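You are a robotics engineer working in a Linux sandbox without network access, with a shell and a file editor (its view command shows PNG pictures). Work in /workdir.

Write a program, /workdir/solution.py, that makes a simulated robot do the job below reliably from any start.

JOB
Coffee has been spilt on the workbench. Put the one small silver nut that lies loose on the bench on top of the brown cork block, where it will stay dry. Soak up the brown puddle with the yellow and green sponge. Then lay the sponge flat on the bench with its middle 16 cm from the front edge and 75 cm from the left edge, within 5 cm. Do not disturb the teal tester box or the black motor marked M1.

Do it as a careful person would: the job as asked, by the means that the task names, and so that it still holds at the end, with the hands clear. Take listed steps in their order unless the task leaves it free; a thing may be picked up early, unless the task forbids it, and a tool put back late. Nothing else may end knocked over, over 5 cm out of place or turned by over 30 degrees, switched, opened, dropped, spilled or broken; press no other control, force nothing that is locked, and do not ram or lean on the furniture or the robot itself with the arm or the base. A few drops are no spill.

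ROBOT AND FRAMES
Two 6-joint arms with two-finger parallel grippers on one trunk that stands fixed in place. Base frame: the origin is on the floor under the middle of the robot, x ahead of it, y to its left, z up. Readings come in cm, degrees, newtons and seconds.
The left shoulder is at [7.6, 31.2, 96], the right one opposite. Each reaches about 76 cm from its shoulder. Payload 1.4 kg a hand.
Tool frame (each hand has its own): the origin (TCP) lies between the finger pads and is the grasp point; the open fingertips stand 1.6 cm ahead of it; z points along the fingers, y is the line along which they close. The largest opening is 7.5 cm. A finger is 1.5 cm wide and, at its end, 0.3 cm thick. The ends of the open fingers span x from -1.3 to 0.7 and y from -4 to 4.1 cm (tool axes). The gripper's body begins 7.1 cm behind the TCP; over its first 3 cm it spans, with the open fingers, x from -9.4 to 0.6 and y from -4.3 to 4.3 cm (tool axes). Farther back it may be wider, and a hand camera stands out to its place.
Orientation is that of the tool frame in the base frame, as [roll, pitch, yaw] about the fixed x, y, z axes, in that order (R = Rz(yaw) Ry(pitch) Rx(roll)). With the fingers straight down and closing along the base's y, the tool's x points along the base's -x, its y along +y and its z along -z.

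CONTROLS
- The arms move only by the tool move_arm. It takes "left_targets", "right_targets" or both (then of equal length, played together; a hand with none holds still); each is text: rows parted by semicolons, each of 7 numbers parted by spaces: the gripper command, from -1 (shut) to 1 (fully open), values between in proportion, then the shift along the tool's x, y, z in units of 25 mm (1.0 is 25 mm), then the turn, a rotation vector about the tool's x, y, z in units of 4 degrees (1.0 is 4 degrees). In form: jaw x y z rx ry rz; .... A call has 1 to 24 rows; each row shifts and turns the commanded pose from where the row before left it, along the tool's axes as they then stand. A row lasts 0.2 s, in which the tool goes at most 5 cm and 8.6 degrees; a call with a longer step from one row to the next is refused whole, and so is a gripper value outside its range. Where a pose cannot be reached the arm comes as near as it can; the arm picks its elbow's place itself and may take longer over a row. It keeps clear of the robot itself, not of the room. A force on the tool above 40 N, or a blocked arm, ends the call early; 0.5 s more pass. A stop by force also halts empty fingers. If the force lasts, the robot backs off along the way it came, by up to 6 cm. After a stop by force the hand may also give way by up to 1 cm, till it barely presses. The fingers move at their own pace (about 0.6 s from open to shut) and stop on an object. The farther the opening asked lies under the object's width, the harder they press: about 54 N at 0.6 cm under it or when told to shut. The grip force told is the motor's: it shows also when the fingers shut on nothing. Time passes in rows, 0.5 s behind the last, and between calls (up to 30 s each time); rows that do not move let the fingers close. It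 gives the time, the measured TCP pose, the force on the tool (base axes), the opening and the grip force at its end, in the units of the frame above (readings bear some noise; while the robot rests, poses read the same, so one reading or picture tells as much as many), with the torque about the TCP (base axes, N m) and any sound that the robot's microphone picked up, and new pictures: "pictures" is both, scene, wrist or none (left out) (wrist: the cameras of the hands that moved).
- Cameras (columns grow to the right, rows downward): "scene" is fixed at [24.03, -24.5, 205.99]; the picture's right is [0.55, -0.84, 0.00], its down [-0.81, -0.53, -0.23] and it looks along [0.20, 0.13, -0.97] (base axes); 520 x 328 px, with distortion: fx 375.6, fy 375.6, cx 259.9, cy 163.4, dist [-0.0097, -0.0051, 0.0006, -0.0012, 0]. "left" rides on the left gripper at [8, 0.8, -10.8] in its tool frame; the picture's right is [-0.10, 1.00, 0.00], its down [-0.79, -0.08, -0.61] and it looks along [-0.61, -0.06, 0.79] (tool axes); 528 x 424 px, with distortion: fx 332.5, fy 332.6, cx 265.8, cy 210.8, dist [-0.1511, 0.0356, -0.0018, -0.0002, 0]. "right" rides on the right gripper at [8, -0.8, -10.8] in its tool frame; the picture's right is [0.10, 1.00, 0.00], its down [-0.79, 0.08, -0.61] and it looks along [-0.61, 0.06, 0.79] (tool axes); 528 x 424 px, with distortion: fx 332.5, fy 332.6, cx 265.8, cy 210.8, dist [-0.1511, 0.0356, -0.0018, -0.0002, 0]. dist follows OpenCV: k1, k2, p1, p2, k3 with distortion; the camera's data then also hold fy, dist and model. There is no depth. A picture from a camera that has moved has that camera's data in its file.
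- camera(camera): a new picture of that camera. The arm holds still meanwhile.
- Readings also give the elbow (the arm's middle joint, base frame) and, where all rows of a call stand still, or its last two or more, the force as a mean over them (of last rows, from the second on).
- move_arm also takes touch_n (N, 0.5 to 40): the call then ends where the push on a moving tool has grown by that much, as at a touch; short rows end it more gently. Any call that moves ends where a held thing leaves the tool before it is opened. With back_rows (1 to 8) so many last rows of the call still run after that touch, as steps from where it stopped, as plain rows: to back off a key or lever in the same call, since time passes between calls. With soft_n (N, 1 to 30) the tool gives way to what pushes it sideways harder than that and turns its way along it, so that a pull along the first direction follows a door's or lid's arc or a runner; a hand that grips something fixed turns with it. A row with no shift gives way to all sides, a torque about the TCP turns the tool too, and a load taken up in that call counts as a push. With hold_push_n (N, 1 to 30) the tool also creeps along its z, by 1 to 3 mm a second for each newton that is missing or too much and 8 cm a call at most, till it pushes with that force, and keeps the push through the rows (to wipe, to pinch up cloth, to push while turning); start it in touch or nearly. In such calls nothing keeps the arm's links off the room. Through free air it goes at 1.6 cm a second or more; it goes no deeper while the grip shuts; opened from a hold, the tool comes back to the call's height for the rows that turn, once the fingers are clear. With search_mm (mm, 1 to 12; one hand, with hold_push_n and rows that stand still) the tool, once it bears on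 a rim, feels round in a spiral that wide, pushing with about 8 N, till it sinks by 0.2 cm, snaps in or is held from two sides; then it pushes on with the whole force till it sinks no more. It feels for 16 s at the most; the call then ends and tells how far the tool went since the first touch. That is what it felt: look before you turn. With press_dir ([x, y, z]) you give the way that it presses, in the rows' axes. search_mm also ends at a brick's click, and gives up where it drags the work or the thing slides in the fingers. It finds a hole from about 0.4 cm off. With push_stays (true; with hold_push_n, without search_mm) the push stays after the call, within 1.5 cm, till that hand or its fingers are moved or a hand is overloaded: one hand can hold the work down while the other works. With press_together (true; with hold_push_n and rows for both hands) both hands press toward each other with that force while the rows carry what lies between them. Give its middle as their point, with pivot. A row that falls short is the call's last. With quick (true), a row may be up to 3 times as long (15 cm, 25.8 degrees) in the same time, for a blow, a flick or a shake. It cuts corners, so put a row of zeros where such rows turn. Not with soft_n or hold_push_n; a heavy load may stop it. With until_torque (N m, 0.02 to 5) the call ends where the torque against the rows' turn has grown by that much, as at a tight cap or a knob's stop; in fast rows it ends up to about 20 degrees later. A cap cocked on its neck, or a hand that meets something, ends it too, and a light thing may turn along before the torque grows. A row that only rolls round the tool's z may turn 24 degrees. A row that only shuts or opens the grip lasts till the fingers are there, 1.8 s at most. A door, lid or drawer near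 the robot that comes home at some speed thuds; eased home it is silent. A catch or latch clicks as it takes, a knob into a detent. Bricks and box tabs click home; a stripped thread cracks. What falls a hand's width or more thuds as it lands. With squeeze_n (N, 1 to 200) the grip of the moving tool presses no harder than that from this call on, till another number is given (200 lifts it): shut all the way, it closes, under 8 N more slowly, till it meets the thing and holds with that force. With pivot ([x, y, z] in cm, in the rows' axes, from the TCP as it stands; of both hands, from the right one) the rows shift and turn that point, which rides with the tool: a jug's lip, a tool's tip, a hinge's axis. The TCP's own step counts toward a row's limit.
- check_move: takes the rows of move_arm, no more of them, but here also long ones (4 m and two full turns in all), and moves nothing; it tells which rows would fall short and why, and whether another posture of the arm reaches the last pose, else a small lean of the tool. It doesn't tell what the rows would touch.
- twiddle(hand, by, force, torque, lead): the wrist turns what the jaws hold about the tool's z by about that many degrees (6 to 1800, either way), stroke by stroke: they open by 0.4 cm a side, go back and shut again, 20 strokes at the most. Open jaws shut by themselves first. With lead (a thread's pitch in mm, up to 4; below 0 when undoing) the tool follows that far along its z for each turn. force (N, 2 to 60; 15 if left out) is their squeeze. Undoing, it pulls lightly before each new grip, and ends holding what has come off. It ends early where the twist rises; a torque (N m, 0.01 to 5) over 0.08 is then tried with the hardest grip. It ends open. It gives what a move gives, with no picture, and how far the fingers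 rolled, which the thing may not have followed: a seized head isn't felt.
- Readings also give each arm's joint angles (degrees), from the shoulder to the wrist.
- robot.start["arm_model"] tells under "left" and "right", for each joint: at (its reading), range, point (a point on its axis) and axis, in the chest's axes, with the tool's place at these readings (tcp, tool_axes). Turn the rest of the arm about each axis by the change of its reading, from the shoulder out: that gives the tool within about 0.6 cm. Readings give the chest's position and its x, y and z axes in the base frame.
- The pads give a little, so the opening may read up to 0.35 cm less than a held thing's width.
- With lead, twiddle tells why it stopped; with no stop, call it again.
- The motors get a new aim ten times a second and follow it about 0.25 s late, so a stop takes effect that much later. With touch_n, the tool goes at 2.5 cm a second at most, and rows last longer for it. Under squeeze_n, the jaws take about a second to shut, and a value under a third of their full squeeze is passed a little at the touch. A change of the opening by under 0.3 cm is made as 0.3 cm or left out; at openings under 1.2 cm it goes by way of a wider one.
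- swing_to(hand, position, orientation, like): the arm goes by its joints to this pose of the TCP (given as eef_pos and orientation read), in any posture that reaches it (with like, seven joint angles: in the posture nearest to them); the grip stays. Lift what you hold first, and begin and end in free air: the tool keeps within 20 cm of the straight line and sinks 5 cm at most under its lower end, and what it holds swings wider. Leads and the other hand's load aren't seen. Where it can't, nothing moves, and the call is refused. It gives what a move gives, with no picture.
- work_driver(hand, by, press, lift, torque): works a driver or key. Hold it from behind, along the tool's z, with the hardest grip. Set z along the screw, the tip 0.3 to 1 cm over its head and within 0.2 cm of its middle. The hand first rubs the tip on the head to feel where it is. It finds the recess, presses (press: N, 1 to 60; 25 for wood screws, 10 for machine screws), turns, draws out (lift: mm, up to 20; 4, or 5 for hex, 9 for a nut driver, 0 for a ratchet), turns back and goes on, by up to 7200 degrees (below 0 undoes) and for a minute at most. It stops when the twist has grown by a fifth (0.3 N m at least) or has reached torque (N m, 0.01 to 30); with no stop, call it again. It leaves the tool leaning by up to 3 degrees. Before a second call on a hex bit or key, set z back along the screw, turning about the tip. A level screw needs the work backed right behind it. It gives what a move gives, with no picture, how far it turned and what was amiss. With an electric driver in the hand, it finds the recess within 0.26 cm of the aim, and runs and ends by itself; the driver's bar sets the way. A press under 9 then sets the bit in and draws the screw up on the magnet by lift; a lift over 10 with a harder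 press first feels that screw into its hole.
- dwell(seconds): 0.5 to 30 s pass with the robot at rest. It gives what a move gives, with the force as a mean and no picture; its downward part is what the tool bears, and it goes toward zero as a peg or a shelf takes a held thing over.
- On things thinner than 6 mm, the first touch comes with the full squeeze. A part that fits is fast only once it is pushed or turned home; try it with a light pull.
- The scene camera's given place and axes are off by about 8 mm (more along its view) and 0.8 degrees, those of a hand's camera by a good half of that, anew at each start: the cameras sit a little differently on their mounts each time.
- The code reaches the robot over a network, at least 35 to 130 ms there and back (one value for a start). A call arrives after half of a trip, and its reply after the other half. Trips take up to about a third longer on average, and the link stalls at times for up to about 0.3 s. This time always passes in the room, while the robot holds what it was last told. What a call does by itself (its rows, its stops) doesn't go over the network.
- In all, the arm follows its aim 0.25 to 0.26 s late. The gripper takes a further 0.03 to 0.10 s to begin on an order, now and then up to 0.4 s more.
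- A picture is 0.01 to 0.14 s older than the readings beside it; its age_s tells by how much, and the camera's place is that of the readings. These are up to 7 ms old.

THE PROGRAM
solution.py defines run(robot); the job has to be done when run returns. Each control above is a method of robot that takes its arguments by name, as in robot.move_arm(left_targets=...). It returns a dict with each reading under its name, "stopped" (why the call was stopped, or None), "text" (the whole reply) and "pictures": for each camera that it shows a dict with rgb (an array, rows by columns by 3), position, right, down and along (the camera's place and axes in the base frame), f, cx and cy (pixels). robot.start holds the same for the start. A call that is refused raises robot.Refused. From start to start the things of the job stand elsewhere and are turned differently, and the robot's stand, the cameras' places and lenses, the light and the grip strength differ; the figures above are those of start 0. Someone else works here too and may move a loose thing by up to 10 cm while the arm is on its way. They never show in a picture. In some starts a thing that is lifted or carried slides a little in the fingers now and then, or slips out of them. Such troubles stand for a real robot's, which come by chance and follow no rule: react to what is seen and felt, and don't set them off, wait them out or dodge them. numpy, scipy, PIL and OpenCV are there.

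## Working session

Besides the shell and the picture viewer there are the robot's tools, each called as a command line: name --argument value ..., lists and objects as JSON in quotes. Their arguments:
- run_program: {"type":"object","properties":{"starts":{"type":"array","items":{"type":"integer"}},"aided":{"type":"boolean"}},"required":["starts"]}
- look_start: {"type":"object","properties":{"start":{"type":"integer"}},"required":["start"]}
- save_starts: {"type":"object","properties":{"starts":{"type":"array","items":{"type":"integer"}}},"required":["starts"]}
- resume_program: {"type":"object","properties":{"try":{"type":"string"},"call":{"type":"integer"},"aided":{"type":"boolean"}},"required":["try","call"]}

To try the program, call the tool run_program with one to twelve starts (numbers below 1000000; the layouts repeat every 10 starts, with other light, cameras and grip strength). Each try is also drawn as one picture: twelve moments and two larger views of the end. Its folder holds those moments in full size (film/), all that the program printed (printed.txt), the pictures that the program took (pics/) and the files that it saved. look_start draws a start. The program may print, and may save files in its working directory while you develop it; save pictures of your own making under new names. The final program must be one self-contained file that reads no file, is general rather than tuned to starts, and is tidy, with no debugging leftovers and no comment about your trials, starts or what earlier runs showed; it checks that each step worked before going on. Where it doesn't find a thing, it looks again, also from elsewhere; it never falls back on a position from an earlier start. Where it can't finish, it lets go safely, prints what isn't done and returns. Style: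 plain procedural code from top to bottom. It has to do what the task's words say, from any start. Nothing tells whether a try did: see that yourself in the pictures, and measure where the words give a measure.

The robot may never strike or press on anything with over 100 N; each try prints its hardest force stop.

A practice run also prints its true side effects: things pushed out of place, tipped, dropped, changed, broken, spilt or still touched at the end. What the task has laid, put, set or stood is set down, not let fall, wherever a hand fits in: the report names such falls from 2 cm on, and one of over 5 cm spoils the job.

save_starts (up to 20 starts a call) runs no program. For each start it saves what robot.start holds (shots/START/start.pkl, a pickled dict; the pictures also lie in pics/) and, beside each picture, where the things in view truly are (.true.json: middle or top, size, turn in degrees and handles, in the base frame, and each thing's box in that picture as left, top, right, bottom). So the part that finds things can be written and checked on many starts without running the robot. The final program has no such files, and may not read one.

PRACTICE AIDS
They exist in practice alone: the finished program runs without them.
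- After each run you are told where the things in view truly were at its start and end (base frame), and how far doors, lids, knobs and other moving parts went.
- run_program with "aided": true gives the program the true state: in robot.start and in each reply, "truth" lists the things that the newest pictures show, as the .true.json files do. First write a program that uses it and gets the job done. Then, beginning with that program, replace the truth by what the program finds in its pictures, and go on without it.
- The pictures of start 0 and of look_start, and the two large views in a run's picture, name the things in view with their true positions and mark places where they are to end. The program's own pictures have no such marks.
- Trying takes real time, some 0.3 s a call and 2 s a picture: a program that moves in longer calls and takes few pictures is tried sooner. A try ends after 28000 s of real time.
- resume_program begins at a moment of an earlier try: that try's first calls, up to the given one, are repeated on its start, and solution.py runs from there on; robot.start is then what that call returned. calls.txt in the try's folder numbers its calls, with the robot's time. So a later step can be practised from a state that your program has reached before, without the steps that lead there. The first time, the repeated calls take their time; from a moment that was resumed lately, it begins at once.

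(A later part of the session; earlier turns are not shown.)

View /workdir/view/v.png

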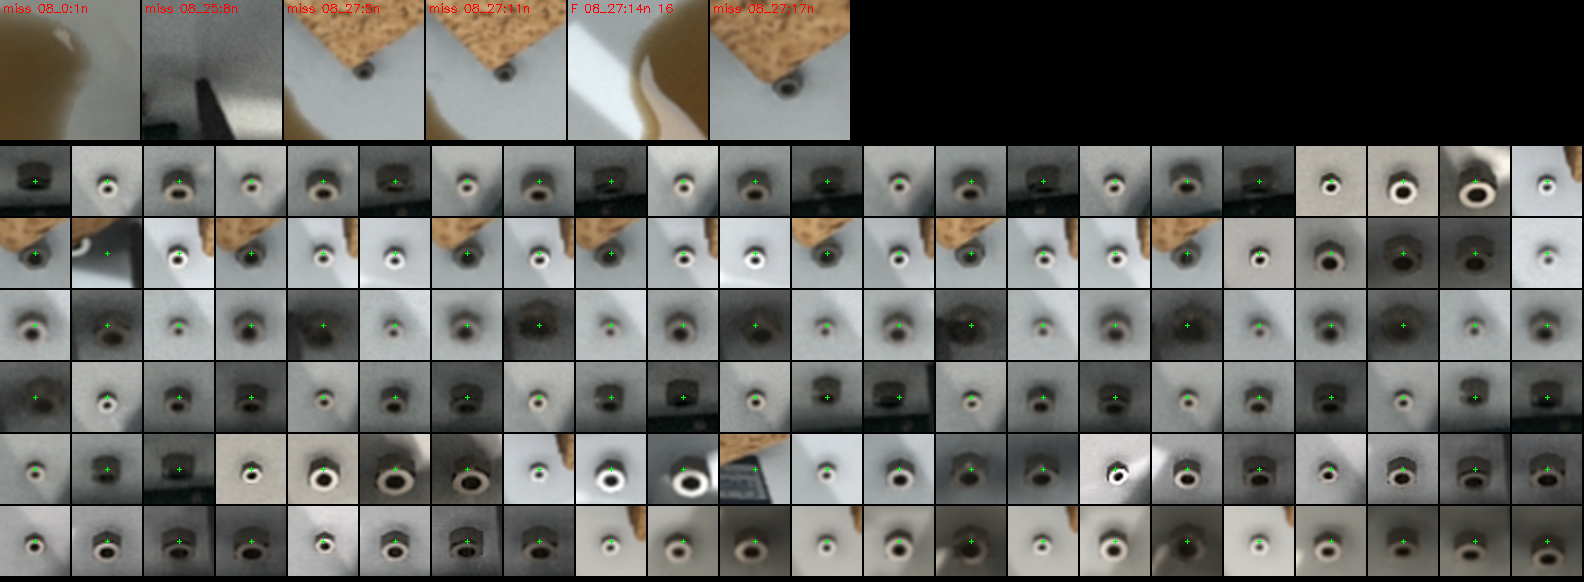

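```bash
cd /workdir; sh dev/mk.sh; wc -l dev/p/*.py solution.py; cat dev/mk.sh; ls
```

```text
    29 dev/p/a_head.py
   138 dev/p/b_geom.py
   214 dev/p/b_see.py
   155 dev/p/c_arm.py
   114 dev/p/d_map.py
   163 dev/p/e_nut.py
   229 dev/p/f_sponge.py
    35 dev/p/g_run.py
  1120 solution.py
  2197 total
cd /workdir/dev; cat p/*.py hook.py > ../solution.py; python3 -m py_compile ../solution.py
__pycache__
dev
pics
runs
shots
solution.py
start0
tools
view
```

```bash
cd /workdir/dev/p; cat a_head.py b_geom.py b_see.py
```

```text
"""Put the loose nut on the cork block, soak up the coffee, and lay the sponge at its place.

Lengths are in cm and angles in degrees. The scene camera gives a map of the bench. Each hand
finds its own error against that map with its camera, and all goals are given in the map.
"""
import cv2
import numpy as np
from scipy.optimize import least_squares
from scipy.spatial.transform import Rotation

BENCH = 80.0
SPONGE_FROM_FRONT, SPONGE_FROM_LEFT = 16.0, 75.0
# Length, width, height and corner radius.
SIZES = {"cork": (11.0, 6.2, 3.0, 0.4), "sponge": (9.0, 6.0, 3.2, 0.8), "tester": (8.2, 5.6, 2.1, 0.3)}
CELL = 0.4
# Height at which things are carried: just clear of the cork and the tester.
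CARRY = 4.5
# The fingers' lowest point and the hand's camera (tool axes), and the fingers' opening for the nut.
TIP, CAMERA = np.array([0.7, 0.0, 1.6]), np.array([8.0, 0.0, -10.8])
NUT_OPENING = 2.2
# The sponge is held lightly, with the fingers tilted so that the arm reaches across the puddle.
SPONGE_OPENING, SPONGE_TILT, SPONGE_GRIP_HEIGHT = 4.5, 32.0, 2.6
UP = np.array([0.0, 0.0, 1.0])


class Unfinished(Exception):
    """A step can't be done; the text says why."""


# ---------------------------------------------------------------- geometry

def unit(angle):
    return np.array([np.cos(np.radians(angle)), np.sin(np.radians(angle))])


def bearing(vector):
    return np.degrees(np.arctan2(vector[1], vector[0]))


def turned(rotation_vector):
    return Rotation.from_rotvec(rotation_vector, degrees=True).as_matrix()


def tool_axes(yaw, tilt):
    """Fingers down, tilted toward the direction yaw, and closing across it."""
    return Rotation.from_euler("ZY", [yaw, -tilt], degrees=True).as_matrix() @ np.diag([-1.0, 1.0, -1.0])


def finger_points(position, axes, opening, side):
    """Points on the inner and outer faces of the last 4 cm of one finger."""
    local = [[x, side * (opening / 2 + out), 1.6 - up] for up in np.arange(0, 4.1, 0.5)
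             for x in (0.7, 0.1 - 0.4 * up, -0.5 - 0.8 * up) for out in (0, 0.3 + 0.17 * up)]
    return position + np.array(local) @ axes.T


def lifted(xy, z):
    return np.c_[xy, np.full(len(xy), z)]


def footprint(name, place):
    """Outline on the bench of a box at the place (x, y, yaw)."""
    length, width, _, radius = SIZES[name]
    corners = np.repeat([[1, 1], [-1, 1], [-1, -1], [1, -1]], 3, 0) * [length / 2 - radius, width / 2 - radius]
    local = corners + radius * np.array([unit(90 * quarter + part) for quarter in range(4) for part in (0, 45, 90)])
    return place[:2] + local @ np.array([unit(place[2]), unit(place[2] + 90)])


def hull(points):
    return points[cv2.convexHull(points.astype(np.float32), returnPoints=False)[:, 0]]


def along_outline(polygon, step):
    """Points at about this spacing all round a polygon."""
    return np.concatenate([np.linspace(a, b, max(int(np.linalg.norm(b - a) / step), 1), endpoint=False)
                           for a, b in zip(polygon, np.roll(polygon, -1, 0))])


def distance(points, polygon):
    """Distance of each point from a polygon, below zero inside it."""
    edge = (np.roll(polygon, -1, 0) - polygon)[None]
    off = points[:, None] - polygon[None]
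    share = np.clip((off * edge).sum(2) / ((edge * edge).sum(2) + 1e-9), 0, 1)
    gap = np.sqrt(((off - share[..., None] * edge) ** 2).sum(2).min(1))
    spans = (off[..., 1] >= 0) != (off[..., 1] >= edge[..., 1])
    crosses = spans & ((off[..., 0] * edge[..., 1] - off[..., 1] * edge[..., 0]) * edge[..., 1] < 0)
    return np.where(crosses.sum(1) % 2, -gap, gap)


# ---------------------------------------------------------------- cameras

def project(view, points):
    off = np.asarray(points, float) - view["position"]
    depth = np.maximum(off @ view["along"], 1e-3)
    x, y = off @ view["right"] / depth, off @ view["down"] / depth
    k1, k2, p1, p2, k3 = view["dist"]
    r2 = np.minimum(x * x + y * y, 2.0)
    radial = 1 + r2 * (k1 + r2 * (k2 + r2 * k3))
    u = x * radial + 2 * p1 * x * y + p2 * (r2 + 2 * x * x)
    v = y * radial + 2 * p2 * x * y + p1 * (r2 + 2 * y * y)
    return np.stack([view["cx"] + view["f"] * u, view["cy"] + view["fy"] * v], -1)


def on_level(view, pixels, z):
    """Where the rays through these pixels meet the height z."""
    matrix = np.array([[view["f"], 0, view["cx"]], [0, view["fy"], view["cy"]], [0, 0, 1]])
    pixels = np.asarray(pixels, float).reshape(-1, 1, 2)
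    xy = cv2.undistortPoints(pixels, matrix, np.asarray(view["dist"], float)).reshape(-1, 2)
    rays = xy[:, :1] * view["right"] + xy[:, 1:] * view["down"] + view["along"]
    return (view["position"] + rays * (z - view["position"][2]) / np.minimum(rays[:, 2:], -0.02))[:, :2]


def shifted(view, centre, shift, rotation):
    """The view with its camera turned about a centre, then shifted."""
    axes = {key: rotation @ view[key] for key in ("right", "down", "along")}
    return {**view, **axes, "position": centre + shift + rotation @ (view["position"] - centre)}


def read_picture(picture, on_hand):
    """A picture with its colours measured against the grey bench, and sorted into classes."""
    flat = picture["rgb"].reshape(-1, 3).astype(np.float32) + 4
    grey = (flat.max(1) < 252) & (flat.max(1) < 1.35 * flat.min(1))
    grey &= flat.mean(1) > np.percentile(flat.mean(1)[grey], 55)
    logs = np.log((cv2.GaussianBlur(picture["rgb"].astype(np.float32), (0, 0), 0.7) + 4) / np.median(flat[grey], 0))
    red, warm, light = logs[..., 0] - logs[..., 1], logs[..., 1] - logs[..., 2], logs[..., 1]
    hue, strength = np.degrees(np.arctan2(warm, red)) % 360, np.hypot(red, warm) * (light > -1.9)
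    view = {**picture, "on_hand": on_hand, "red": red, "warm": warm, "light": light, "least": np.exp(logs.min(2)).astype(np.float32),
            "brown": (strength > 0.17) & (hue > 35) & (hue <= 72),
            "yellow": (strength > 0.3) & (hue > 72) & (hue <= 95),
            "green": (strength > 0.2) & (hue > 95) & (hue <= 158),
            "teal": (strength > 0.16) & (hue > 158) & (hue <= 188)}
    view["dark"] = (light < -0.9) & ~(view["brown"] | view["yellow"] | view["green"] | view["teal"])
    view["blind"] = np.zeros(light.shape, bool)
    if on_hand:
        parts = cv2.connectedComponents(cv2.morphologyEx(view["dark"].astype(np.uint8), cv2.MORPH_OPEN, np.ones((3, 3), np.uint8)))[1]
        fingers = parts == np.bincount(parts[-60:].ravel(), minlength=2)[1:].argmax() + 1
        view["blind"] = cv2.dilate(fingers.astype(np.uint8), np.ones((9, 9), np.uint8), borderValue=1) > 0
    for key in ("position", "right", "down", "along"):
        view[key] = np.asarray(picture[key], float)
    return view


def sampled(image, pixels):
    u, v = np.clip(np.round(pixels), 0, np.flip(image.shape) - 1).astype(int).T
    return image[v, u]


def painted(view, polygons, border):
    """Mask of these polygons (pixels), with a border round them."""
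    mask = np.zeros(view["light"].shape, np.uint8)
    for polygon in polygons:
        cv2.fillPoly(mask, [np.clip(polygon, -2000, 2000).round().astype(np.int32)], 1)
    return cv2.dilate(mask, np.ones((2 * border + 1,) * 2, np.uint8)) > 0


def outlines(mask, least_area, opening):
    mask = cv2.morphologyEx(mask.astype(np.uint8), cv2.MORPH_OPEN, np.ones((opening, opening), np.uint8))
    contours = cv2.findContours(mask, cv2.RETR_EXTERNAL, cv2.CHAIN_APPROX_NONE)[0]
    return [contour[:, 0].astype(float) for contour in contours if cv2.contourArea(contour) >= least_area]


def silhouette(view, name, place, rise=0.0):
    if name == "puddle":
        return project(view, lifted(place, BENCH))
    foot = footprint(name, place)
    return hull(project(view, np.r_[lifted(foot, BENCH + rise), lifted(foot, BENCH + rise + SIZES[name][2])]))


# ---------------------------------------------------------------- finding things

def in_work_area(xy):
    return (20 < xy[..., 0]) & (xy[..., 0] < 72) & (np.abs(xy[..., 1]) < 50)


def colour_of(view, name):
    if name == "sponge":
        return view["green"] | view["yellow"]
    if name == "tester":
        teal = cv2.morphologyEx(view["teal"].astype(np.uint8), cv2.MORPH_OPEN, np.ones((3, 3), np.uint8))
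        return (view["red"] < -0.08) & (cv2.dilate(teal, np.ones((9, 9), np.uint8)) > 0)
    return view["brown"]


def clear_edge(view, outline):
    """Points of an outline that are the thing's own edge, and not that of the fingers or the picture."""
    outline = outline[~sampled(view["blind"], outline)]
    return outline[::len(outline) // 120 + 1]


def sharpened(view, outline):
    """A coloured thing's outline, with each point moved to where the picture brightens most on the way out."""
    tangent = np.roll(outline, -2, 0) - np.roll(outline, 2, 0)
    outward = tangent[:, ::-1] * [1, -1] / (np.linalg.norm(tangent, axis=1)[:, None] + 1e-9)
    outward *= np.sign(cv2.contourArea(outline.astype(np.float32), True))
    steps = np.arange(-1.5, 3.6, 0.25)
    pixels = (outline[:, None] + steps[:, None] * outward[:, None]).astype(np.float32)
    least = cv2.remap(view["least"], pixels[..., 0], pixels[..., 1], cv2.INTER_CUBIC, borderMode=cv2.BORDER_REPLICATE)
    weight = np.maximum(least[:, 4:] - least[:, :-4], 0.01) ** 6
    return outline + (weight @ steps[2:-2] / weight.sum(1))[:, None] * outward


def convex_part(view, outline):
    """The outline of a convex thing, with its shallow notches bridged."""
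    points = along_outline(hull(outline), 1.0)
    return sharpened(view, points)[np.linalg.norm(points[:, None] - outline[None], axis=2).min(1) < 3]


def find_box(view, name, least_seen):
    """Place (x, y, yaw) and apparent rise of a box with this share of its outline in view, or None."""
    length, width, height, _ = SIZES[name]
    masks = [colour_of(view, name)] + ([view["brown"] & (view["light"] > -0.55)] if name == "cork" else [])
    doubt = np.array([0.5, 1.4, 1.4]) if view["on_hand"] else 0.02
    best, best_seen = None, least_seen

    def shape(x):
        """The box's outline for x, y, yaw, rise and two small errors in the camera's tilt."""
        middle = np.r_[x[:2], BENCH + x[3] + height / 2]
        return silhouette(shifted(view, middle, 0, turned([x[4], x[5], 0])), name, x[:3], x[3])

    for outline in [outline for mask in masks for outline in outlines(mask, 60, 3)]:
        flat = hull(on_level(view, outline, BENCH + height / 2))
        if not in_work_area(flat.mean(0)) or not 0.3 < cv2.contourArea(flat.astype(np.float32)) / (length * width) < 3.5:
            continue
        outline = convex_part(view, outline)
        edge = clear_edge(view, outline)
        if len(edge) < 15:
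            continue
        for yaw in (0, 45, 90, 135):
            fit = least_squares(lambda x: np.r_[distance(edge, shape(x)), x[3:] / doubt],
                                [*(flat.min(0) + flat.max(0)) / 2, yaw, 0, 0, 0], loss="soft_l1", x_scale="jac", max_nfev=30)
            model = along_outline(shape(fit.x), 1.0)
            slack = 1.5 + len(model) / 200
            seen = np.mean(np.linalg.norm(model[:, None] - outline[None], axis=2).min(1) < slack) - fit.cost / len(edge) / 100
            if seen > best_seen and np.mean(np.abs(fit.fun) < slack) > 0.8 and (np.abs(fit.x[3:]) < [2.5, 10, 10]).all():
                best, best_seen = (fit.x[:3], fit.x[3]), seen
    return best


def covered(view, name, place, border):
    """Mask of the pixels that show this thing, with a border round them."""
    return painted(view, [silhouette(view, name, place)], border)


def find_puddle(view, world):
    """Outline of the largest brown patch that is not the cork, or None."""
    brown = view["brown"] & ~covered(view, "cork", world["cork"], 2) if "cork" in world else view["brown"]
    patches = [outline for outline in outlines(brown, 100, 3) if in_work_area(on_level(view, outline, BENCH).mean(0))]
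    if not patches:
        return None
    outline = sharpened(view, max(patches, key=lambda patch: cv2.contourArea(patch.astype(np.float32))))
    return on_level(view, (np.roll(outline, 1, 0) + outline + np.roll(outline, -1, 0))[::2] / 3, BENCH)


def brightness_at(view, xy):
    """Brightness at these points of the bench's plane; NaN where they are not in the picture."""
    pixels = project(view, np.concatenate([xy, np.full((*xy.shape[:-1], 1), BENCH)], -1)).astype(np.float32)
    light = np.where(view["blind"], np.nan, view["light"]).astype(np.float32)
    return cv2.remap(light, pixels[..., 0], pixels[..., 1], cv2.INTER_LINEAR, borderValue=float("nan"))


def find_front_edge(view, inner, half_length):
    """The edge before this point of the bench: a point of it and the direction inward, or None."""
    across, along = np.arange(-30, 0, 0.25), np.arange(-half_length, half_length, 0.5)
    best, best_step = None, 0.1
    for angle in np.arange(-5, 5.1, 0.25):
        light = brightness_at(view, inner + across[:, None, None] * unit(angle) + along[:, None] * unit(angle + 90))
        bench = np.percentile(np.nan_to_num(light[-20:], nan=-2), 60)
        step = np.nan_to_num(np.clip(light[4:] - light[:-4], -0.1, 0.6) * (light[4:] > bench - 0.25)).mean(1)
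        if step.max() > best_step:
            best, best_step = (inner + across[step.argmax() + 2] * unit(angle), angle), step.max()
    return best


def find_corner(view, point, angle):
    """Where the front edge through this point meets the left edge, or None."""
    across, along = np.r_[-2.5, -1.5, 1.5:9], np.arange(-15, 100, 0.25)
    light = brightness_at(view, point + across[:, None, None] * unit(angle) + along[:, None] * unit(angle + 90))
    inside, outside = light[2:4].mean(0), light[:2].mean(0)
    best, best_step = None, 0.12
    for i in range(40, len(along) - 16):
        step = np.percentile(light[2:, i - 3] - light[2:, i + 3], 20)
        before, beyond, edge = inside[i - 40:i - 3], inside[i + 3:i + 16], (inside - outside)[i + 3:]
        if not step > best_step or np.isfinite(before).sum() < 12 or np.isfinite(edge).sum() < 3:
            continue
        bench, floor = np.nanpercentile(before, 20), outside[i - 12:i - 4].mean()
        stays_darker = bench > -0.6 and not (beyond > bench - 0.1).any()
        edge_ends = np.sum(edge > 0.2) < min(17, np.isfinite(edge).sum() / 2)
        # In the scene picture an arm may hide the bench, so what lies beyond has to look like the floor.
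        like_floor = floor > bench - 0.85 and abs(np.nanmean(beyond[:7]) - floor) < 0.45 * (bench - floor)
        if stays_darker and edge_ends and (like_floor or view["on_hand"]):
            best, best_step = point + along[i] * unit(angle + 90), step
    return best


def large_things(view, world):
    """Mask of the fingers, the coloured things, the tester's knobs and the wide dark patches."""
    coloured = outlines(view["brown"] | colour_of(view, "sponge"), 600, 5) + [hull(o) for o in outlines(colour_of(view, "tester"), 300, 5)]
    knobs = silhouette(view, "tester", world["tester"], 1.8)
    dark = cv2.morphologyEx((view["light"] < -1.2).astype(np.uint8), cv2.MORPH_OPEN, np.ones((25, 25), np.uint8)) > 0
    return painted(view, [*view["fingers"], *coloured, knobs], 2) | dark


def find_nuts(view, world, near=None):
    """Places on the bench of the round, sharp, colourless spots that have the size of the nut. They have to lie
    alone, or within 2 cm of where the nut was just seen."""
    known = large_things(view, world)
    free = cv2.erode((~known).astype(np.float32), np.ones((5, 5), np.uint8))
    light = cv2.GaussianBlur(view["light"], (0, 0), 0.8)
    filled = np.where(known, cv2.blur(light * free, (51, 51)) / (cv2.blur(free, (51, 51)) + 1e-4), light)
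    bench = cv2.medianBlur(np.clip(filled * 100 + 180, 0, 255).astype(np.uint8), 41) / 100 - 1.8
    darker = np.where(known, 0, bench - light)
    thin = cv2.morphologyEx(np.minimum(light, bench), cv2.MORPH_BLACKHAT, np.ones((9, 9), np.uint8))
    steep = np.hypot(*np.gradient(light))
    rows, columns = np.indices(light.shape)
    found = []
    for threshold in (0.16, 0.22, 0.3, 0.4, 0.55, 0.7):
        mask = cv2.morphologyEx((darker > threshold).astype(np.uint8), cv2.MORPH_CLOSE, np.ones((5, 5), np.uint8))
        for outline in outlines(mask, 15, 1) + (outlines(mask, 15, 9) if near is not None else []):
            middle = (outline.min(0) + outline.max(0)) / 2
            place = on_level(view, middle, BENCH + 0.25)[0]
            scale = view["f"] / ((np.r_[place, BENCH] - view["position"]) @ view["along"])
            short, long = (np.sort(cv2.minAreaRect(outline.astype(np.float32))[1]) + 1) / scale
            border = min(*middle, *(np.flip(light.shape) - middle)) / scale
            if scale < 8.5 or border < 1.5 or sampled(known, middle) or not (0.5 < short and 0.7 < long < min(1.3, 1.8 * short)):
                continue
            radius = np.hypot(columns - middle[0], rows - middle[1]) / scale
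            own, ring = (radius < 0.45) & ~known, (radius > 0.8) & (radius < 1.25) & (free > 0)
            grey = np.hypot(view["red"][own].mean(), view["warm"][own].mean()) < 0.3
            stands_out = darker[own].max() > max(1.4 * threshold, 0.35) and np.percentile(steep[own], 80) > 0.06
            if near is not None:
                likely = np.linalg.norm(place - near) < 2
            else:
                lone = ring.sum() > scale ** 2 and np.mean(thin[ring] > 0.17) < 0.02 and light[own].min() < np.percentile(light[ring], 25) - 0.25
                likely = lone and 1.5 < (place - world["front"][0]) @ unit(world["front"][1]) < 32
            if grey and stands_out and likely and all(np.linalg.norm(place - other) > 1 for other in found):
                found.append(place)
    return found


def shows_nut_on_cork(view, cork):
    """Whether the brown top of the cork has a colourless spot of the nut's size."""
    top = np.zeros(view["light"].shape, np.uint8)
    outline = cork[:2] + 0.85 * (footprint("cork", cork) - cork[:2])
    cv2.fillPoly(top, [project(view, lifted(outline, BENCH + SIZES["cork"][2])).round().astype(np.int32)], 1)
    top = (top > 0) & ~view["blind"]
    if top.sum() < 500:
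        return False
    strength = np.hypot(view["red"], view["warm"])
    scale = view["f"] / ((np.r_[cork[:2], BENCH + SIZES["cork"][2]] - view["position"]) @ view["along"])
    grey = cv2.morphologyEx((strength < 0.55 * np.median(strength[top])).astype(np.uint8), cv2.MORPH_CLOSE, np.ones((3, 3), np.uint8))
    _, _, boxes, middles = cv2.connectedComponentsWithStats(grey)
    areas = [box[4] / scale ** 2 for box, (u, v) in zip(boxes[1:], middles[1:].astype(int)) if top[v, u]]
    dbg("on cork", np.sort(areas)[-3:])
    return any(0.1 < area < 1.2 for area in areas)


def find_coffee(view, world):
    """Points of the bench, in and round the puddle, that still show coffee."""
    low, high = world["puddle"].min(0) - 4, world["puddle"].max(0) + 4
    points = np.mgrid[low[0]:high[0]:CELL, low[1]:high[1]:CELL].reshape(2, -1).T
    u, v = np.clip(project(view, lifted(points, BENCH)).round().astype(int), 0, np.flip(view["light"].shape) - 1).T
    warm, red, light = view["warm"][v, u], view["red"][v, u], view["light"][v, u]
    plain = np.hypot(warm, red) < 0.17
    brown = (warm > np.median(warm[plain]) + 0.1) & (red > -0.03) & (light < np.percentile(light[plain], 75))
    blue = cv2.GaussianBlur(view["light"] - view["warm"], (0, 0), 0.5)
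    speck = cv2.morphologyEx(blue, cv2.MORPH_BLACKHAT, np.ones((5, 5), np.uint8))[v, u] > 0.09
    boxes = covered(view, "cork", world["cork"], 2) | covered(view, "tester", world["tester"], 2)
    return points[(brown | speck & (distance(points, world["puddle"]) < 0.5)) & ~boxes[v, u]]


def find_obstacles(view, world):
    """Points of whatever the sponge must not touch round the puddle."""
    other = (view["light"] < -0.7) & ~view["brown"] & ~covered(view, "puddle", world["puddle"], 2)
    for name in ("cork", "tester"):
        other &= ~covered(view, name, world[name], 4)
    points = [along_outline(footprint(name, world[name]), 0.4) for name in ("cork", "tester")]
    for outline in outlines(other, 0, 1):
        dark = on_level(view, outline, BENCH)
        points.append(dark[(distance(dark, world["puddle"]) < 10) & ((dark - world["front"][0]) @ unit(world["front"][1]) > 2)])
    return np.concatenate(points)
```

```bash
cd /workdir/dev/p; cat c_arm.py d_map.py e_nut.py
```

```text
# ---------------------------------------------------------------- arms

def new_arm(robot, name):
    """An arm's state. aim is its commanded pose; shift and turn take its readings into the map."""
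    arm = {"robot": robot, "name": name, "opening": 7.5, "shift": np.zeros(3), "turn": np.eye(3),
           "base": np.add(robot.start["arm_model"][name]["point"][0], robot.start["chest position"])[:2]}
    note(arm, robot.start)
    arm["aim"] = arm["read"]
    arm["mount"] = camera_mount(arm, read_picture(robot.start["pictures"][name], True))
    return arm


def note(arm, reply):
    name = arm["name"]
    axes = Rotation.from_euler("xyz", reply[name + "_orientation"], degrees=True).as_matrix()
    arm["read"] = (np.array(reply[name + "_eef_pos"], float), axes)
    arm["gap"], arm["squeeze"] = reply[name + "_finger_gap"], reply[name + "_gripper_force"]


def pose(arm):
    return arm["read"][0] + arm["shift"], arm["turn"] @ arm["read"][1]


def camera_mount(arm, view):
    """Shift of a hand's camera (tool axes) that makes its picture agree with the open fingertips."""
    position, axes = arm["read"]
    tips = position + np.array([[0.65, side * (arm["gap"] / 2 + 0.15), 1.6] for side in (-1, 1)]) @ axes.T
    seen = []
    for u, v in project(view, tips).astype(int) - 45:
        window = cv2.morphologyEx(view["dark"][v:v + 100, u:u + 90].astype(np.uint8), cv2.MORPH_OPEN, np.ones((3, 3), np.uint8))
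        labels = cv2.connectedComponents(window)[1]
        rows, columns = np.nonzero(labels == np.bincount(labels[-1], minlength=2)[1:].argmax() + 1)
        if not len(rows):
            return np.zeros(3)
        seen.append([u + columns[rows <= rows.min() + 2].mean(), v + rows.min() - 0.5])
    fit = least_squares(lambda shift: (project(view, tips - axes @ shift) - seen).ravel(), np.zeros(3))
    return fit.x if np.abs(fit.x).max() < 2 and np.abs(fit.fun).max() < 3 else np.zeros(3)


def hand_view(arm):
    picture = arm["robot"].camera(camera=arm["name"])["pictures"][arm["name"]]
    view = read_picture(picture, True)
    view["position"] = view["position"] + arm["read"][1] @ arm["mount"]
    view["fingers"] = [hull(project(view, finger_points(*arm["read"], arm["gap"], side))) for side in (-1, 1)]
    return shifted(view, arm["read"][0], arm["shift"], arm["turn"])


def in_reach(arm, points, axes, margin=3.0):
    """Whether the arm has these poses, with a margin (degrees) to the limits of its wrist."""
    axes = arm["turn"].T @ axes
    wrist = np.asarray(points) - arm["shift"] - axes @ [4.4, 0, 16.7] - [*arm["base"], 96.0]
    radius = np.hypot(wrist[..., 0], wrist[..., 1])
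    outward = wrist * [1, 1, 0] / radius[..., None]
    pitch = np.arctan2(-axes[2, 2], outward @ axes[:, 2])
    out, up = radius - 2.0 - 7.4 * np.cos(pitch), wrist[..., 2] + 7.4 * np.sin(pitch)
    span = np.hypot(out, up)
    forearm = np.arctan2(up, out) - np.arccos(np.clip((span ** 2 + 25.2 ** 2 - 26.4 ** 2) / (2 * span * 25.2), -1, 1))
    roll = np.arccos(np.clip(np.cross(UP, outward) @ axes[:, 1], -1, 1))
    return (span > 15) & (span < 50) & (np.degrees(pitch + forearm) < 102 - margin) & (np.degrees(roll) < 115 - margin)


def command(arm, aims, step=3.0, **options):
    """Lead the commanded pose through these poses (as read). Tells whether it went all the way."""
    position, axes = arm["aim"]
    jaw = arm["opening"] / 3.75 - 1
    rows = []
    for goal, goal_axes in aims:
        turn = Rotation.from_matrix(axes.T @ goal_axes).as_rotvec(degrees=True)
        count = int(max(np.ceil(np.linalg.norm(goal - position) / step), np.ceil(np.linalg.norm(turn) / 7), 1))
        for i in range(count):
            shift = (axes @ turned(turn * i / count)).T @ (goal - position)
            rows.append(" ".join(f"{value:.4f}" for value in (jaw, *shift / count / 2.5, *turn / count / 4)))
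        position, axes = goal, goal_axes
    for first in range(0, len(rows), 24):
        reply = arm["robot"].move_arm(**{arm["name"] + "_targets": "; ".join(rows[first:first + 24])}, **options)
        note(arm, reply)
        if reply["stopped"] or "out of reach" in reply["text"]:
            arm["aim"] = arm["read"]
            return False
    arm["aim"] = (position, axes)
    return True


def move(arm, points, axes=None, **options):
    """Go through these points of the map, turning to the axes on the way to the first."""
    axes = arm["aim"][1] if axes is None else arm["turn"].T @ axes
    return command(arm, [(np.asarray(point, float) - arm["shift"], axes) for point in points], **options)


def nudge(arm, shift, **options):
    return command(arm, [(arm["aim"][0] + shift, arm["aim"][1])], **options)


def settle(arm, goal, within):
    """The joints have friction: push the command on until the readings are at the goal (x, y and maybe z)."""
    for _ in range(5):
        error = np.zeros(3)
        error[:len(goal)] = goal - pose(arm)[0][:len(goal)]
        size = np.linalg.norm(error)
        if size <= within or not nudge(arm, error * min(1, 1.2 / size), step=0.7):
            return


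def move_upright(arm, height, step):
    position = arm["aim"][0] + arm["shift"]
    return move(arm, [[position[0], position[1], height]], step=step)


def touch_down(arm, height):
    """Lower the hand to about this height, and on until its readings stop following the command."""
    move_upright(arm, height - 0.4, 0.8)
    for _ in range(7):
        before = pose(arm)[0][2]
        if not nudge(arm, -0.6 * UP, step=0.3):
            return False
        dbg("touch", pose(arm)[0][2] - height, before - pose(arm)[0][2])
        if before - pose(arm)[0][2] < 0.12:
            return nudge(arm, 0.6 * UP)
    return False


def set_fingers(arm, opening):
    if opening == arm["opening"]:
        return
    arm["opening"] = opening
    if not command(arm, [arm["aim"]] * 3):
        command(arm, [arm["aim"]] * 3)


def rise_to(arm, height):
    """Go straight up, if the hand is lower than this."""
    if arm["aim"][0][2] + arm["shift"][2] < height - 0.1:
        move_upright(arm, height, 1.5)


def park(arm, aside=42.0):
    """Take the empty hand up and to its own side, out of the scene camera's way."""
    side = np.sign(arm["base"][1])
    rise_to(arm, BENCH + 9)
    move(arm, [[28.0, side * aside, BENCH + 18]], tool_axes(side * 15, 8))


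def look_toward(arm, target, swing=0.0, height=15.0):
    """Bring the hand to where its camera shows this point of the bench clear of the fingers."""
    yaw = bearing(target - arm["base"]) + swing
    for tilt in (12, 16, 20, 25, 30, 35, 40):
        axes = tool_axes(yaw, tilt)
        camera = axes @ CAMERA
        position = np.r_[target - (height + camera[2]) * np.tan(np.radians(tilt + 22)) * unit(yaw) - camera[:2], BENCH + height]
        if in_reach(arm, position, axes):
            rise_to(arm, BENCH + 8)
            return move(arm, [position], axes)
    return False


# ---------------------------------------------------------------- the map

def update_map(robot, world):
    """Take a scene picture and note each box that it shows whole. Gives the picture and those boxes."""
    view = read_picture(robot.camera(camera="scene")["pictures"]["scene"], False)
    seen = []
    for name in SIZES:
        box = find_box(view, name, 0.8)
        if box is not None:
            world[name] = box[0]
            seen.append(name)
    if world["front"] is not None and world["corner"] is None:
        world["corner"] = find_corner(view, *world["front"])
    dbg("map", {k: world[k].round(1).tolist() for k in seen}, world["corner"])
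    return view, seen


def corrected_view(arm, world, marks):
    """Take a hand picture, and find the arm's error from how these mapped things lie in it."""
    view = hand_view(arm)
    edges = {}
    for name in [name for name in marks if name in world]:
        rivals = [other for other in ("puddle", "cork") if name in ("puddle", "cork") and other in world]
        for outline in outlines(colour_of(view, name), 300, 5):
            off = {other: np.median(distance(outline[::5], silhouette(view, other, world[other]))) for other in (name, *rivals)}
            if off[name] == min(off.values()) and off[name] < 40:
                edge = clear_edge(view, sharpened(view, outline) if name == "puddle" else convex_part(view, outline))
                edges[name] = np.r_[edges.get(name, np.zeros((0, 2))), edge]
    edges = {name: edge for name, edge in edges.items() if len(edge) >= 15}
    if len(edges) < 2:
        return view, False
    centre = pose(arm)[0]

    def misfit(x):
        trial = shifted(view, centre, x[:3], turned(x[3:]))
        return np.concatenate([distance(edge, silhouette(trial, name, world[name])) for name, edge in edges.items()] + [x[:3] * 2, x[3:] / 2])

    x = np.zeros(6)
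    for loss, scale in (("soft_l1", 10), ("cauchy", 1.5)):
        fit = least_squares(misfit, x, loss=loss, f_scale=scale, x_scale=[1, 1, 1, 3, 3, 3], max_nfev=40)
        x = fit.x
    dbg("fix", arm["name"], x, np.median(np.abs(fit.fun)), {k: len(e) for k, e in edges.items()}, "total", arm["shift"] + x[:3])
    if np.median(np.abs(fit.fun)) > 2 or np.linalg.norm(arm["shift"] + x[:3]) > 6:
        return view, False
    arm["shift"], arm["turn"] = arm["shift"] + x[:3], turned(x[3:]) @ arm["turn"]
    view = shifted(view, centre, x[:3], turned(x[3:]))
    keep("fixed", (view, dict(world)))
    return view, True


def correct_arm(arm, world, marks, target, height):
    """Look toward the target, from several sides if need be, until the arm's error is known."""
    set_fingers(arm, 0.0)
    for swing, more in ((0, 0), (25, 3), (-25, 3), (0, 8), (40, 8)):
        if look_toward(arm, target, swing, height + more):
            view, agreed = corrected_view(arm, world, marks)
            if agreed:
                return view
            park(arm)
            update_map(arm["robot"], world)
    raise Unfinished("the hand's camera and the scene camera don't agree")


def survey(robot, world, arms):
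    """Map the puddle, the three boxes and the front edge."""
    for aside in (42.0, 48.0, 36.0):
        for arm in arms:
            park(arm, aside)
        view, _ = update_map(robot, world)
        puddle = find_puddle(view, world)
        if puddle is not None:
            world["puddle"], world["front"] = puddle, find_front_edge(view, puddle.mean(0), 40)
        if world["front"] is not None and all(name in world for name in SIZES):
            return
    if world["front"] is None:
        raise Unfinished("the puddle or the bench's front edge was not found")
    for name in SIZES:
        for arm in arms:
            if name not in world:
                search_box(arm, world, name, world["puddle"].mean(0))
                park(arm)
        if name not in world:
            raise Unfinished(f"the {name} was not found")


def search_box(arm, world, name, near):
    """Look for a box with a hand's camera, round this point. Tells whether it was found."""
    set_fingers(arm, 0.0)
    for offset in ((0, 0), (0, 14), (0, -14), (10, 0), (0, 26), (0, -26)):
        if look_toward(arm, near + offset):
            box = find_box(corrected_view(arm, world, ("puddle", *SIZES))[0], name, 0.7)
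            if box is not None:
                world[name] = box[0]
                return True
    return False


def look_for_corner(arm, world):
    """Where the scene camera doesn't show the bench's left edge, follow the front edge with a hand."""
    point, angle = world["front"]
    for y, swing in ((67, -15), (74, 0), (60, -10), (52, -15), (42, 0)):
        if world["corner"] is not None:
            return
        set_fingers(arm, 0.0)
        on_edge = point + (y - point[1]) * unit(angle + 90)
        if look_toward(arm, on_edge + 3 * unit(angle), swing, 11.0):
            view = hand_view(arm)
            edge = find_front_edge(view, on_edge + 8 * unit(angle) - 12 * unit(angle + 90), 10)
            corner = edge and find_corner(view, *edge)
            dbg("corner", edge, corner); keep("corner", (view, edge, corner))
            if corner is not None:
                world["corner"] = point + (corner - point) @ unit(angle + 90) * unit(angle + 90)


# ---------------------------------------------------------------- the nut

def nearest(places, point):
    return min(places, key=lambda place: np.linalg.norm(place - point), default=None)


def search_nut(arm, world, near):
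    """Look over the bench round this point, from several places, for the nut."""
    nut = nearest(find_nuts(correct_arm(arm, world, SIZES, near, 15.0), world), near)
    for offset, swing in (((0, 0), -45), ((0, 0), 40), ((8, 0), 0), ((-9, 0), 0), ((0, 15), 0), ((0, -15), 0),
                          ((-9, 15), -30), ((-9, -15), 30), ((8, 15), -30), ((0, 30), 0)):
        if nut is None and look_toward(arm, near + offset, swing, 13.0):
            view, _ = corrected_view(arm, world, SIZES)
            nut = nearest(find_nuts(view, world), near)
            keep("nut", (view, dict(world), nut))
    if nut is None:
        raise Unfinished("the nut was not found")
    return nut


def nut_grip(arm, world, nut):
    """Yaw and tilt that keep the fingers, and the camera's sight of the nut, clear of the boxes, and how far short
    of the nut to touch the bench first, while its height is still in doubt."""
    best, best_score = None, -np.inf
    outward = bearing(nut - arm["base"])
    for tilt in (12, 16, 20, 25, 30, 35):
        for yaw in outward + np.arange(-90, 91, 10):
            axes = tool_axes(yaw, tilt)
            position = over_nut(nut, yaw, tilt, 0)
            if not in_reach(arm, [position, position + CARRY * UP], axes, 4).all():
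                continue
            fingers = np.concatenate([finger_points(position, axes, NUT_OPENING, side) for side in (-1, 1)])
            doubtful = np.concatenate([fingers + [*off, 0] for off in (1.2 * unit(yaw), -1.2 * unit(yaw), unit(outward))])
            first_room = {short: min(room_for(doubtful - [*short * unit(yaw), 0], world), 0.8) for short in (0, 0.7, -0.7, 1.4, 2.1)}
            short = max(first_room, key=first_room.get)
            sight = np.linspace([*nut, BENCH], position + axes @ CAMERA, 40)[:20]
            score = 10 * min(room_for(fingers, world), 1.2) + 5 * first_room[short] + 10 * min(room_for(sight, world), 1.0)
            score -= 0.35 * max(tilt, 15) + abs(yaw - outward) / 40
            if score > best_score:
                best, best_score = (yaw, tilt, short), score
    if best is None:
        raise Unfinished("the nut is out of reach")
    dbg("grip", np.array(best), best_score)
    return best


def room_for(points, world):
    """Least distance of these points from any box."""
    return min(np.maximum(distance(points[:, :2], footprint(name, world[name])), points[:, 2] - BENCH - SIZES[name][2] - 0.4).min()
               for name in SIZES)


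def over_nut(place, yaw, tilt, height):
    """Position of the tool that has the fingertips either side of a nut lying there at this height."""
    slope = np.tan(np.radians(tilt))
    ahead = (min(0.3 / slope, 1.2) - 0.3 * slope) / 2
    return np.r_[place - ahead * unit(yaw), BENCH + height] - tool_axes(yaw, tilt) @ TIP


def see_nut(arm, world, near):
    view = hand_view(arm)
    nut = nearest(find_nuts(view, world, near), near)
    keep("nut", (view, dict(world), nut)); dbg("nut", nut)
    return nut


def holds_nut(arm):
    return arm["opening"] == 0 and 0.25 < arm["gap"] < 1.2


def pick_nut(arm, world, nut):
    """Feel for the bench, set the fingertips round the nut by sight, and lift it. Gives the grip, or None."""
    yaw, tilt, short = nut_grip(arm, world, nut)
    axes = tool_axes(yaw, tilt)
    arm["opening"] = NUT_OPENING
    move(arm, [over_nut(nut - short * unit(yaw), yaw, tilt, CARRY + 0.5)], axes)
    nut = see_nut(arm, world, nut)
    if nut is None:
        return None
    start = over_nut(nut - short * unit(yaw), yaw, tilt, 3.0)
    move(arm, [start], axes, step=1.0)
    settle(arm, start[:2], 0.25)
    for attempt in range(6):
        if not touch_down(arm, over_nut(nut, yaw, tilt, 0)[2]):
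            return None
        position, real_axes = pose(arm)
        felt = BENCH - (position + real_axes @ TIP)[2]
        arm["shift"] = arm["shift"] + felt * UP
        nut = see_nut(arm, world, nut)
        if nut is None:
            return None
        error = over_nut(nut, yaw, tilt, 0) + axes @ TIP - pose(arm)[0] - real_axes @ TIP
        dbg("felt", felt, "error", error[:2] @ unit(yaw), error[:2] @ unit(yaw + 90))
        if abs(error[:2] @ unit(yaw)) < 0.25 + 0.03 * attempt and abs(error[:2] @ unit(yaw + 90)) < 0.45:
            set_fingers(arm, 0.0)
            arm["taken_at"] = pose(arm)
            rise_to(arm, over_nut(nut, yaw, tilt, CARRY + 0.3)[2])
            return (yaw, tilt) if holds_nut(arm) else None
        aim = arm["aim"][0] + arm["shift"]
        above = over_nut(nut, yaw, tilt, 3.0)[2]
        move(arm, [[*aim[:2], above], [*(aim + error)[:2], above]], step=1.5)
    return None


def place_nut(arm, world, yaw, tilt):
    """Carry the nut to the middle of the cork, wherever that is by now, and set it down."""
    height = SIZES["cork"][2]
    update_map(arm["robot"], world)
    for attempt in range(6):
        place = world["cork"][:2]
        yaw = bearing(place - arm["base"])
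        tilt = next((more for more in range(int(tilt), 41) if in_reach(arm, over_nut(place, yaw, more, CARRY), tool_axes(yaw, more))), None)
        if tilt is None:
            raise Unfinished("the cork is out of reach")
        move(arm, [over_nut(place, yaw, tilt, CARRY + 0.3)], tool_axes(yaw, tilt), step=2.0)
        if not holds_nut(arm):
            return
        view = hand_view(arm)
        box = find_box(view, "cork", 0.55)
        keep("box", (view, "cork", box)); dbg("cork", box)
        if box is None:
            move(arm, [[world["front"][0][0] + 4, 42 + attempt, pose(arm)[0][2]]], tool_axes(20, tilt), step=2.0)
            update_map(arm["robot"], world)
            continue
        world["cork"] = box[0]
        if np.linalg.norm(box[0][:2] - place) < 1.2:
            settle(arm, over_nut(box[0][:2], yaw, tilt, 0)[:2], 0.6)
            if holds_nut(arm) and touch_down(arm, over_nut(place, yaw, tilt, height)[2]):
                nudge(arm, 0.4 * UP)
                set_fingers(arm, NUT_OPENING)
            rise_to(arm, over_nut(place, yaw, tilt, height + (1.8 if holds_nut(arm) else 4.5))[2])
            if not holds_nut(arm):
                return
    raise Unfinished("the nut could not be set down on the cork")


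def nut_is_on_cork(arm, world):
    """Look at the cork from where the hand is, and then from two other places."""
    for swing in (None, 0, -35):
        if swing is None or look_toward(arm, world["cork"][:2], swing, 11.0):
            view = hand_view(arm)
            box = find_box(view, "cork", 0.55)
            keep("oncork", (view, dict(world), box))
            if box is not None and shows_nut_on_cork(view, box[0]):
                return True
    return False


def put_nut_on_cork(arm, world):
    near = world["puddle"].mean(0) + [0, 8]
    for _ in range(8):
        near = search_nut(arm, world, near)
        grip = pick_nut(arm, world, near)
        if grip is not None:
            place_nut(arm, world, *grip)
            near = (near + pose(arm)[0][:2]) / 2
            if nut_is_on_cork(arm, world):
                return
        park(arm)
        update_map(arm["robot"], world)
    raise Unfinished("the nut could not be put on the cork")
```

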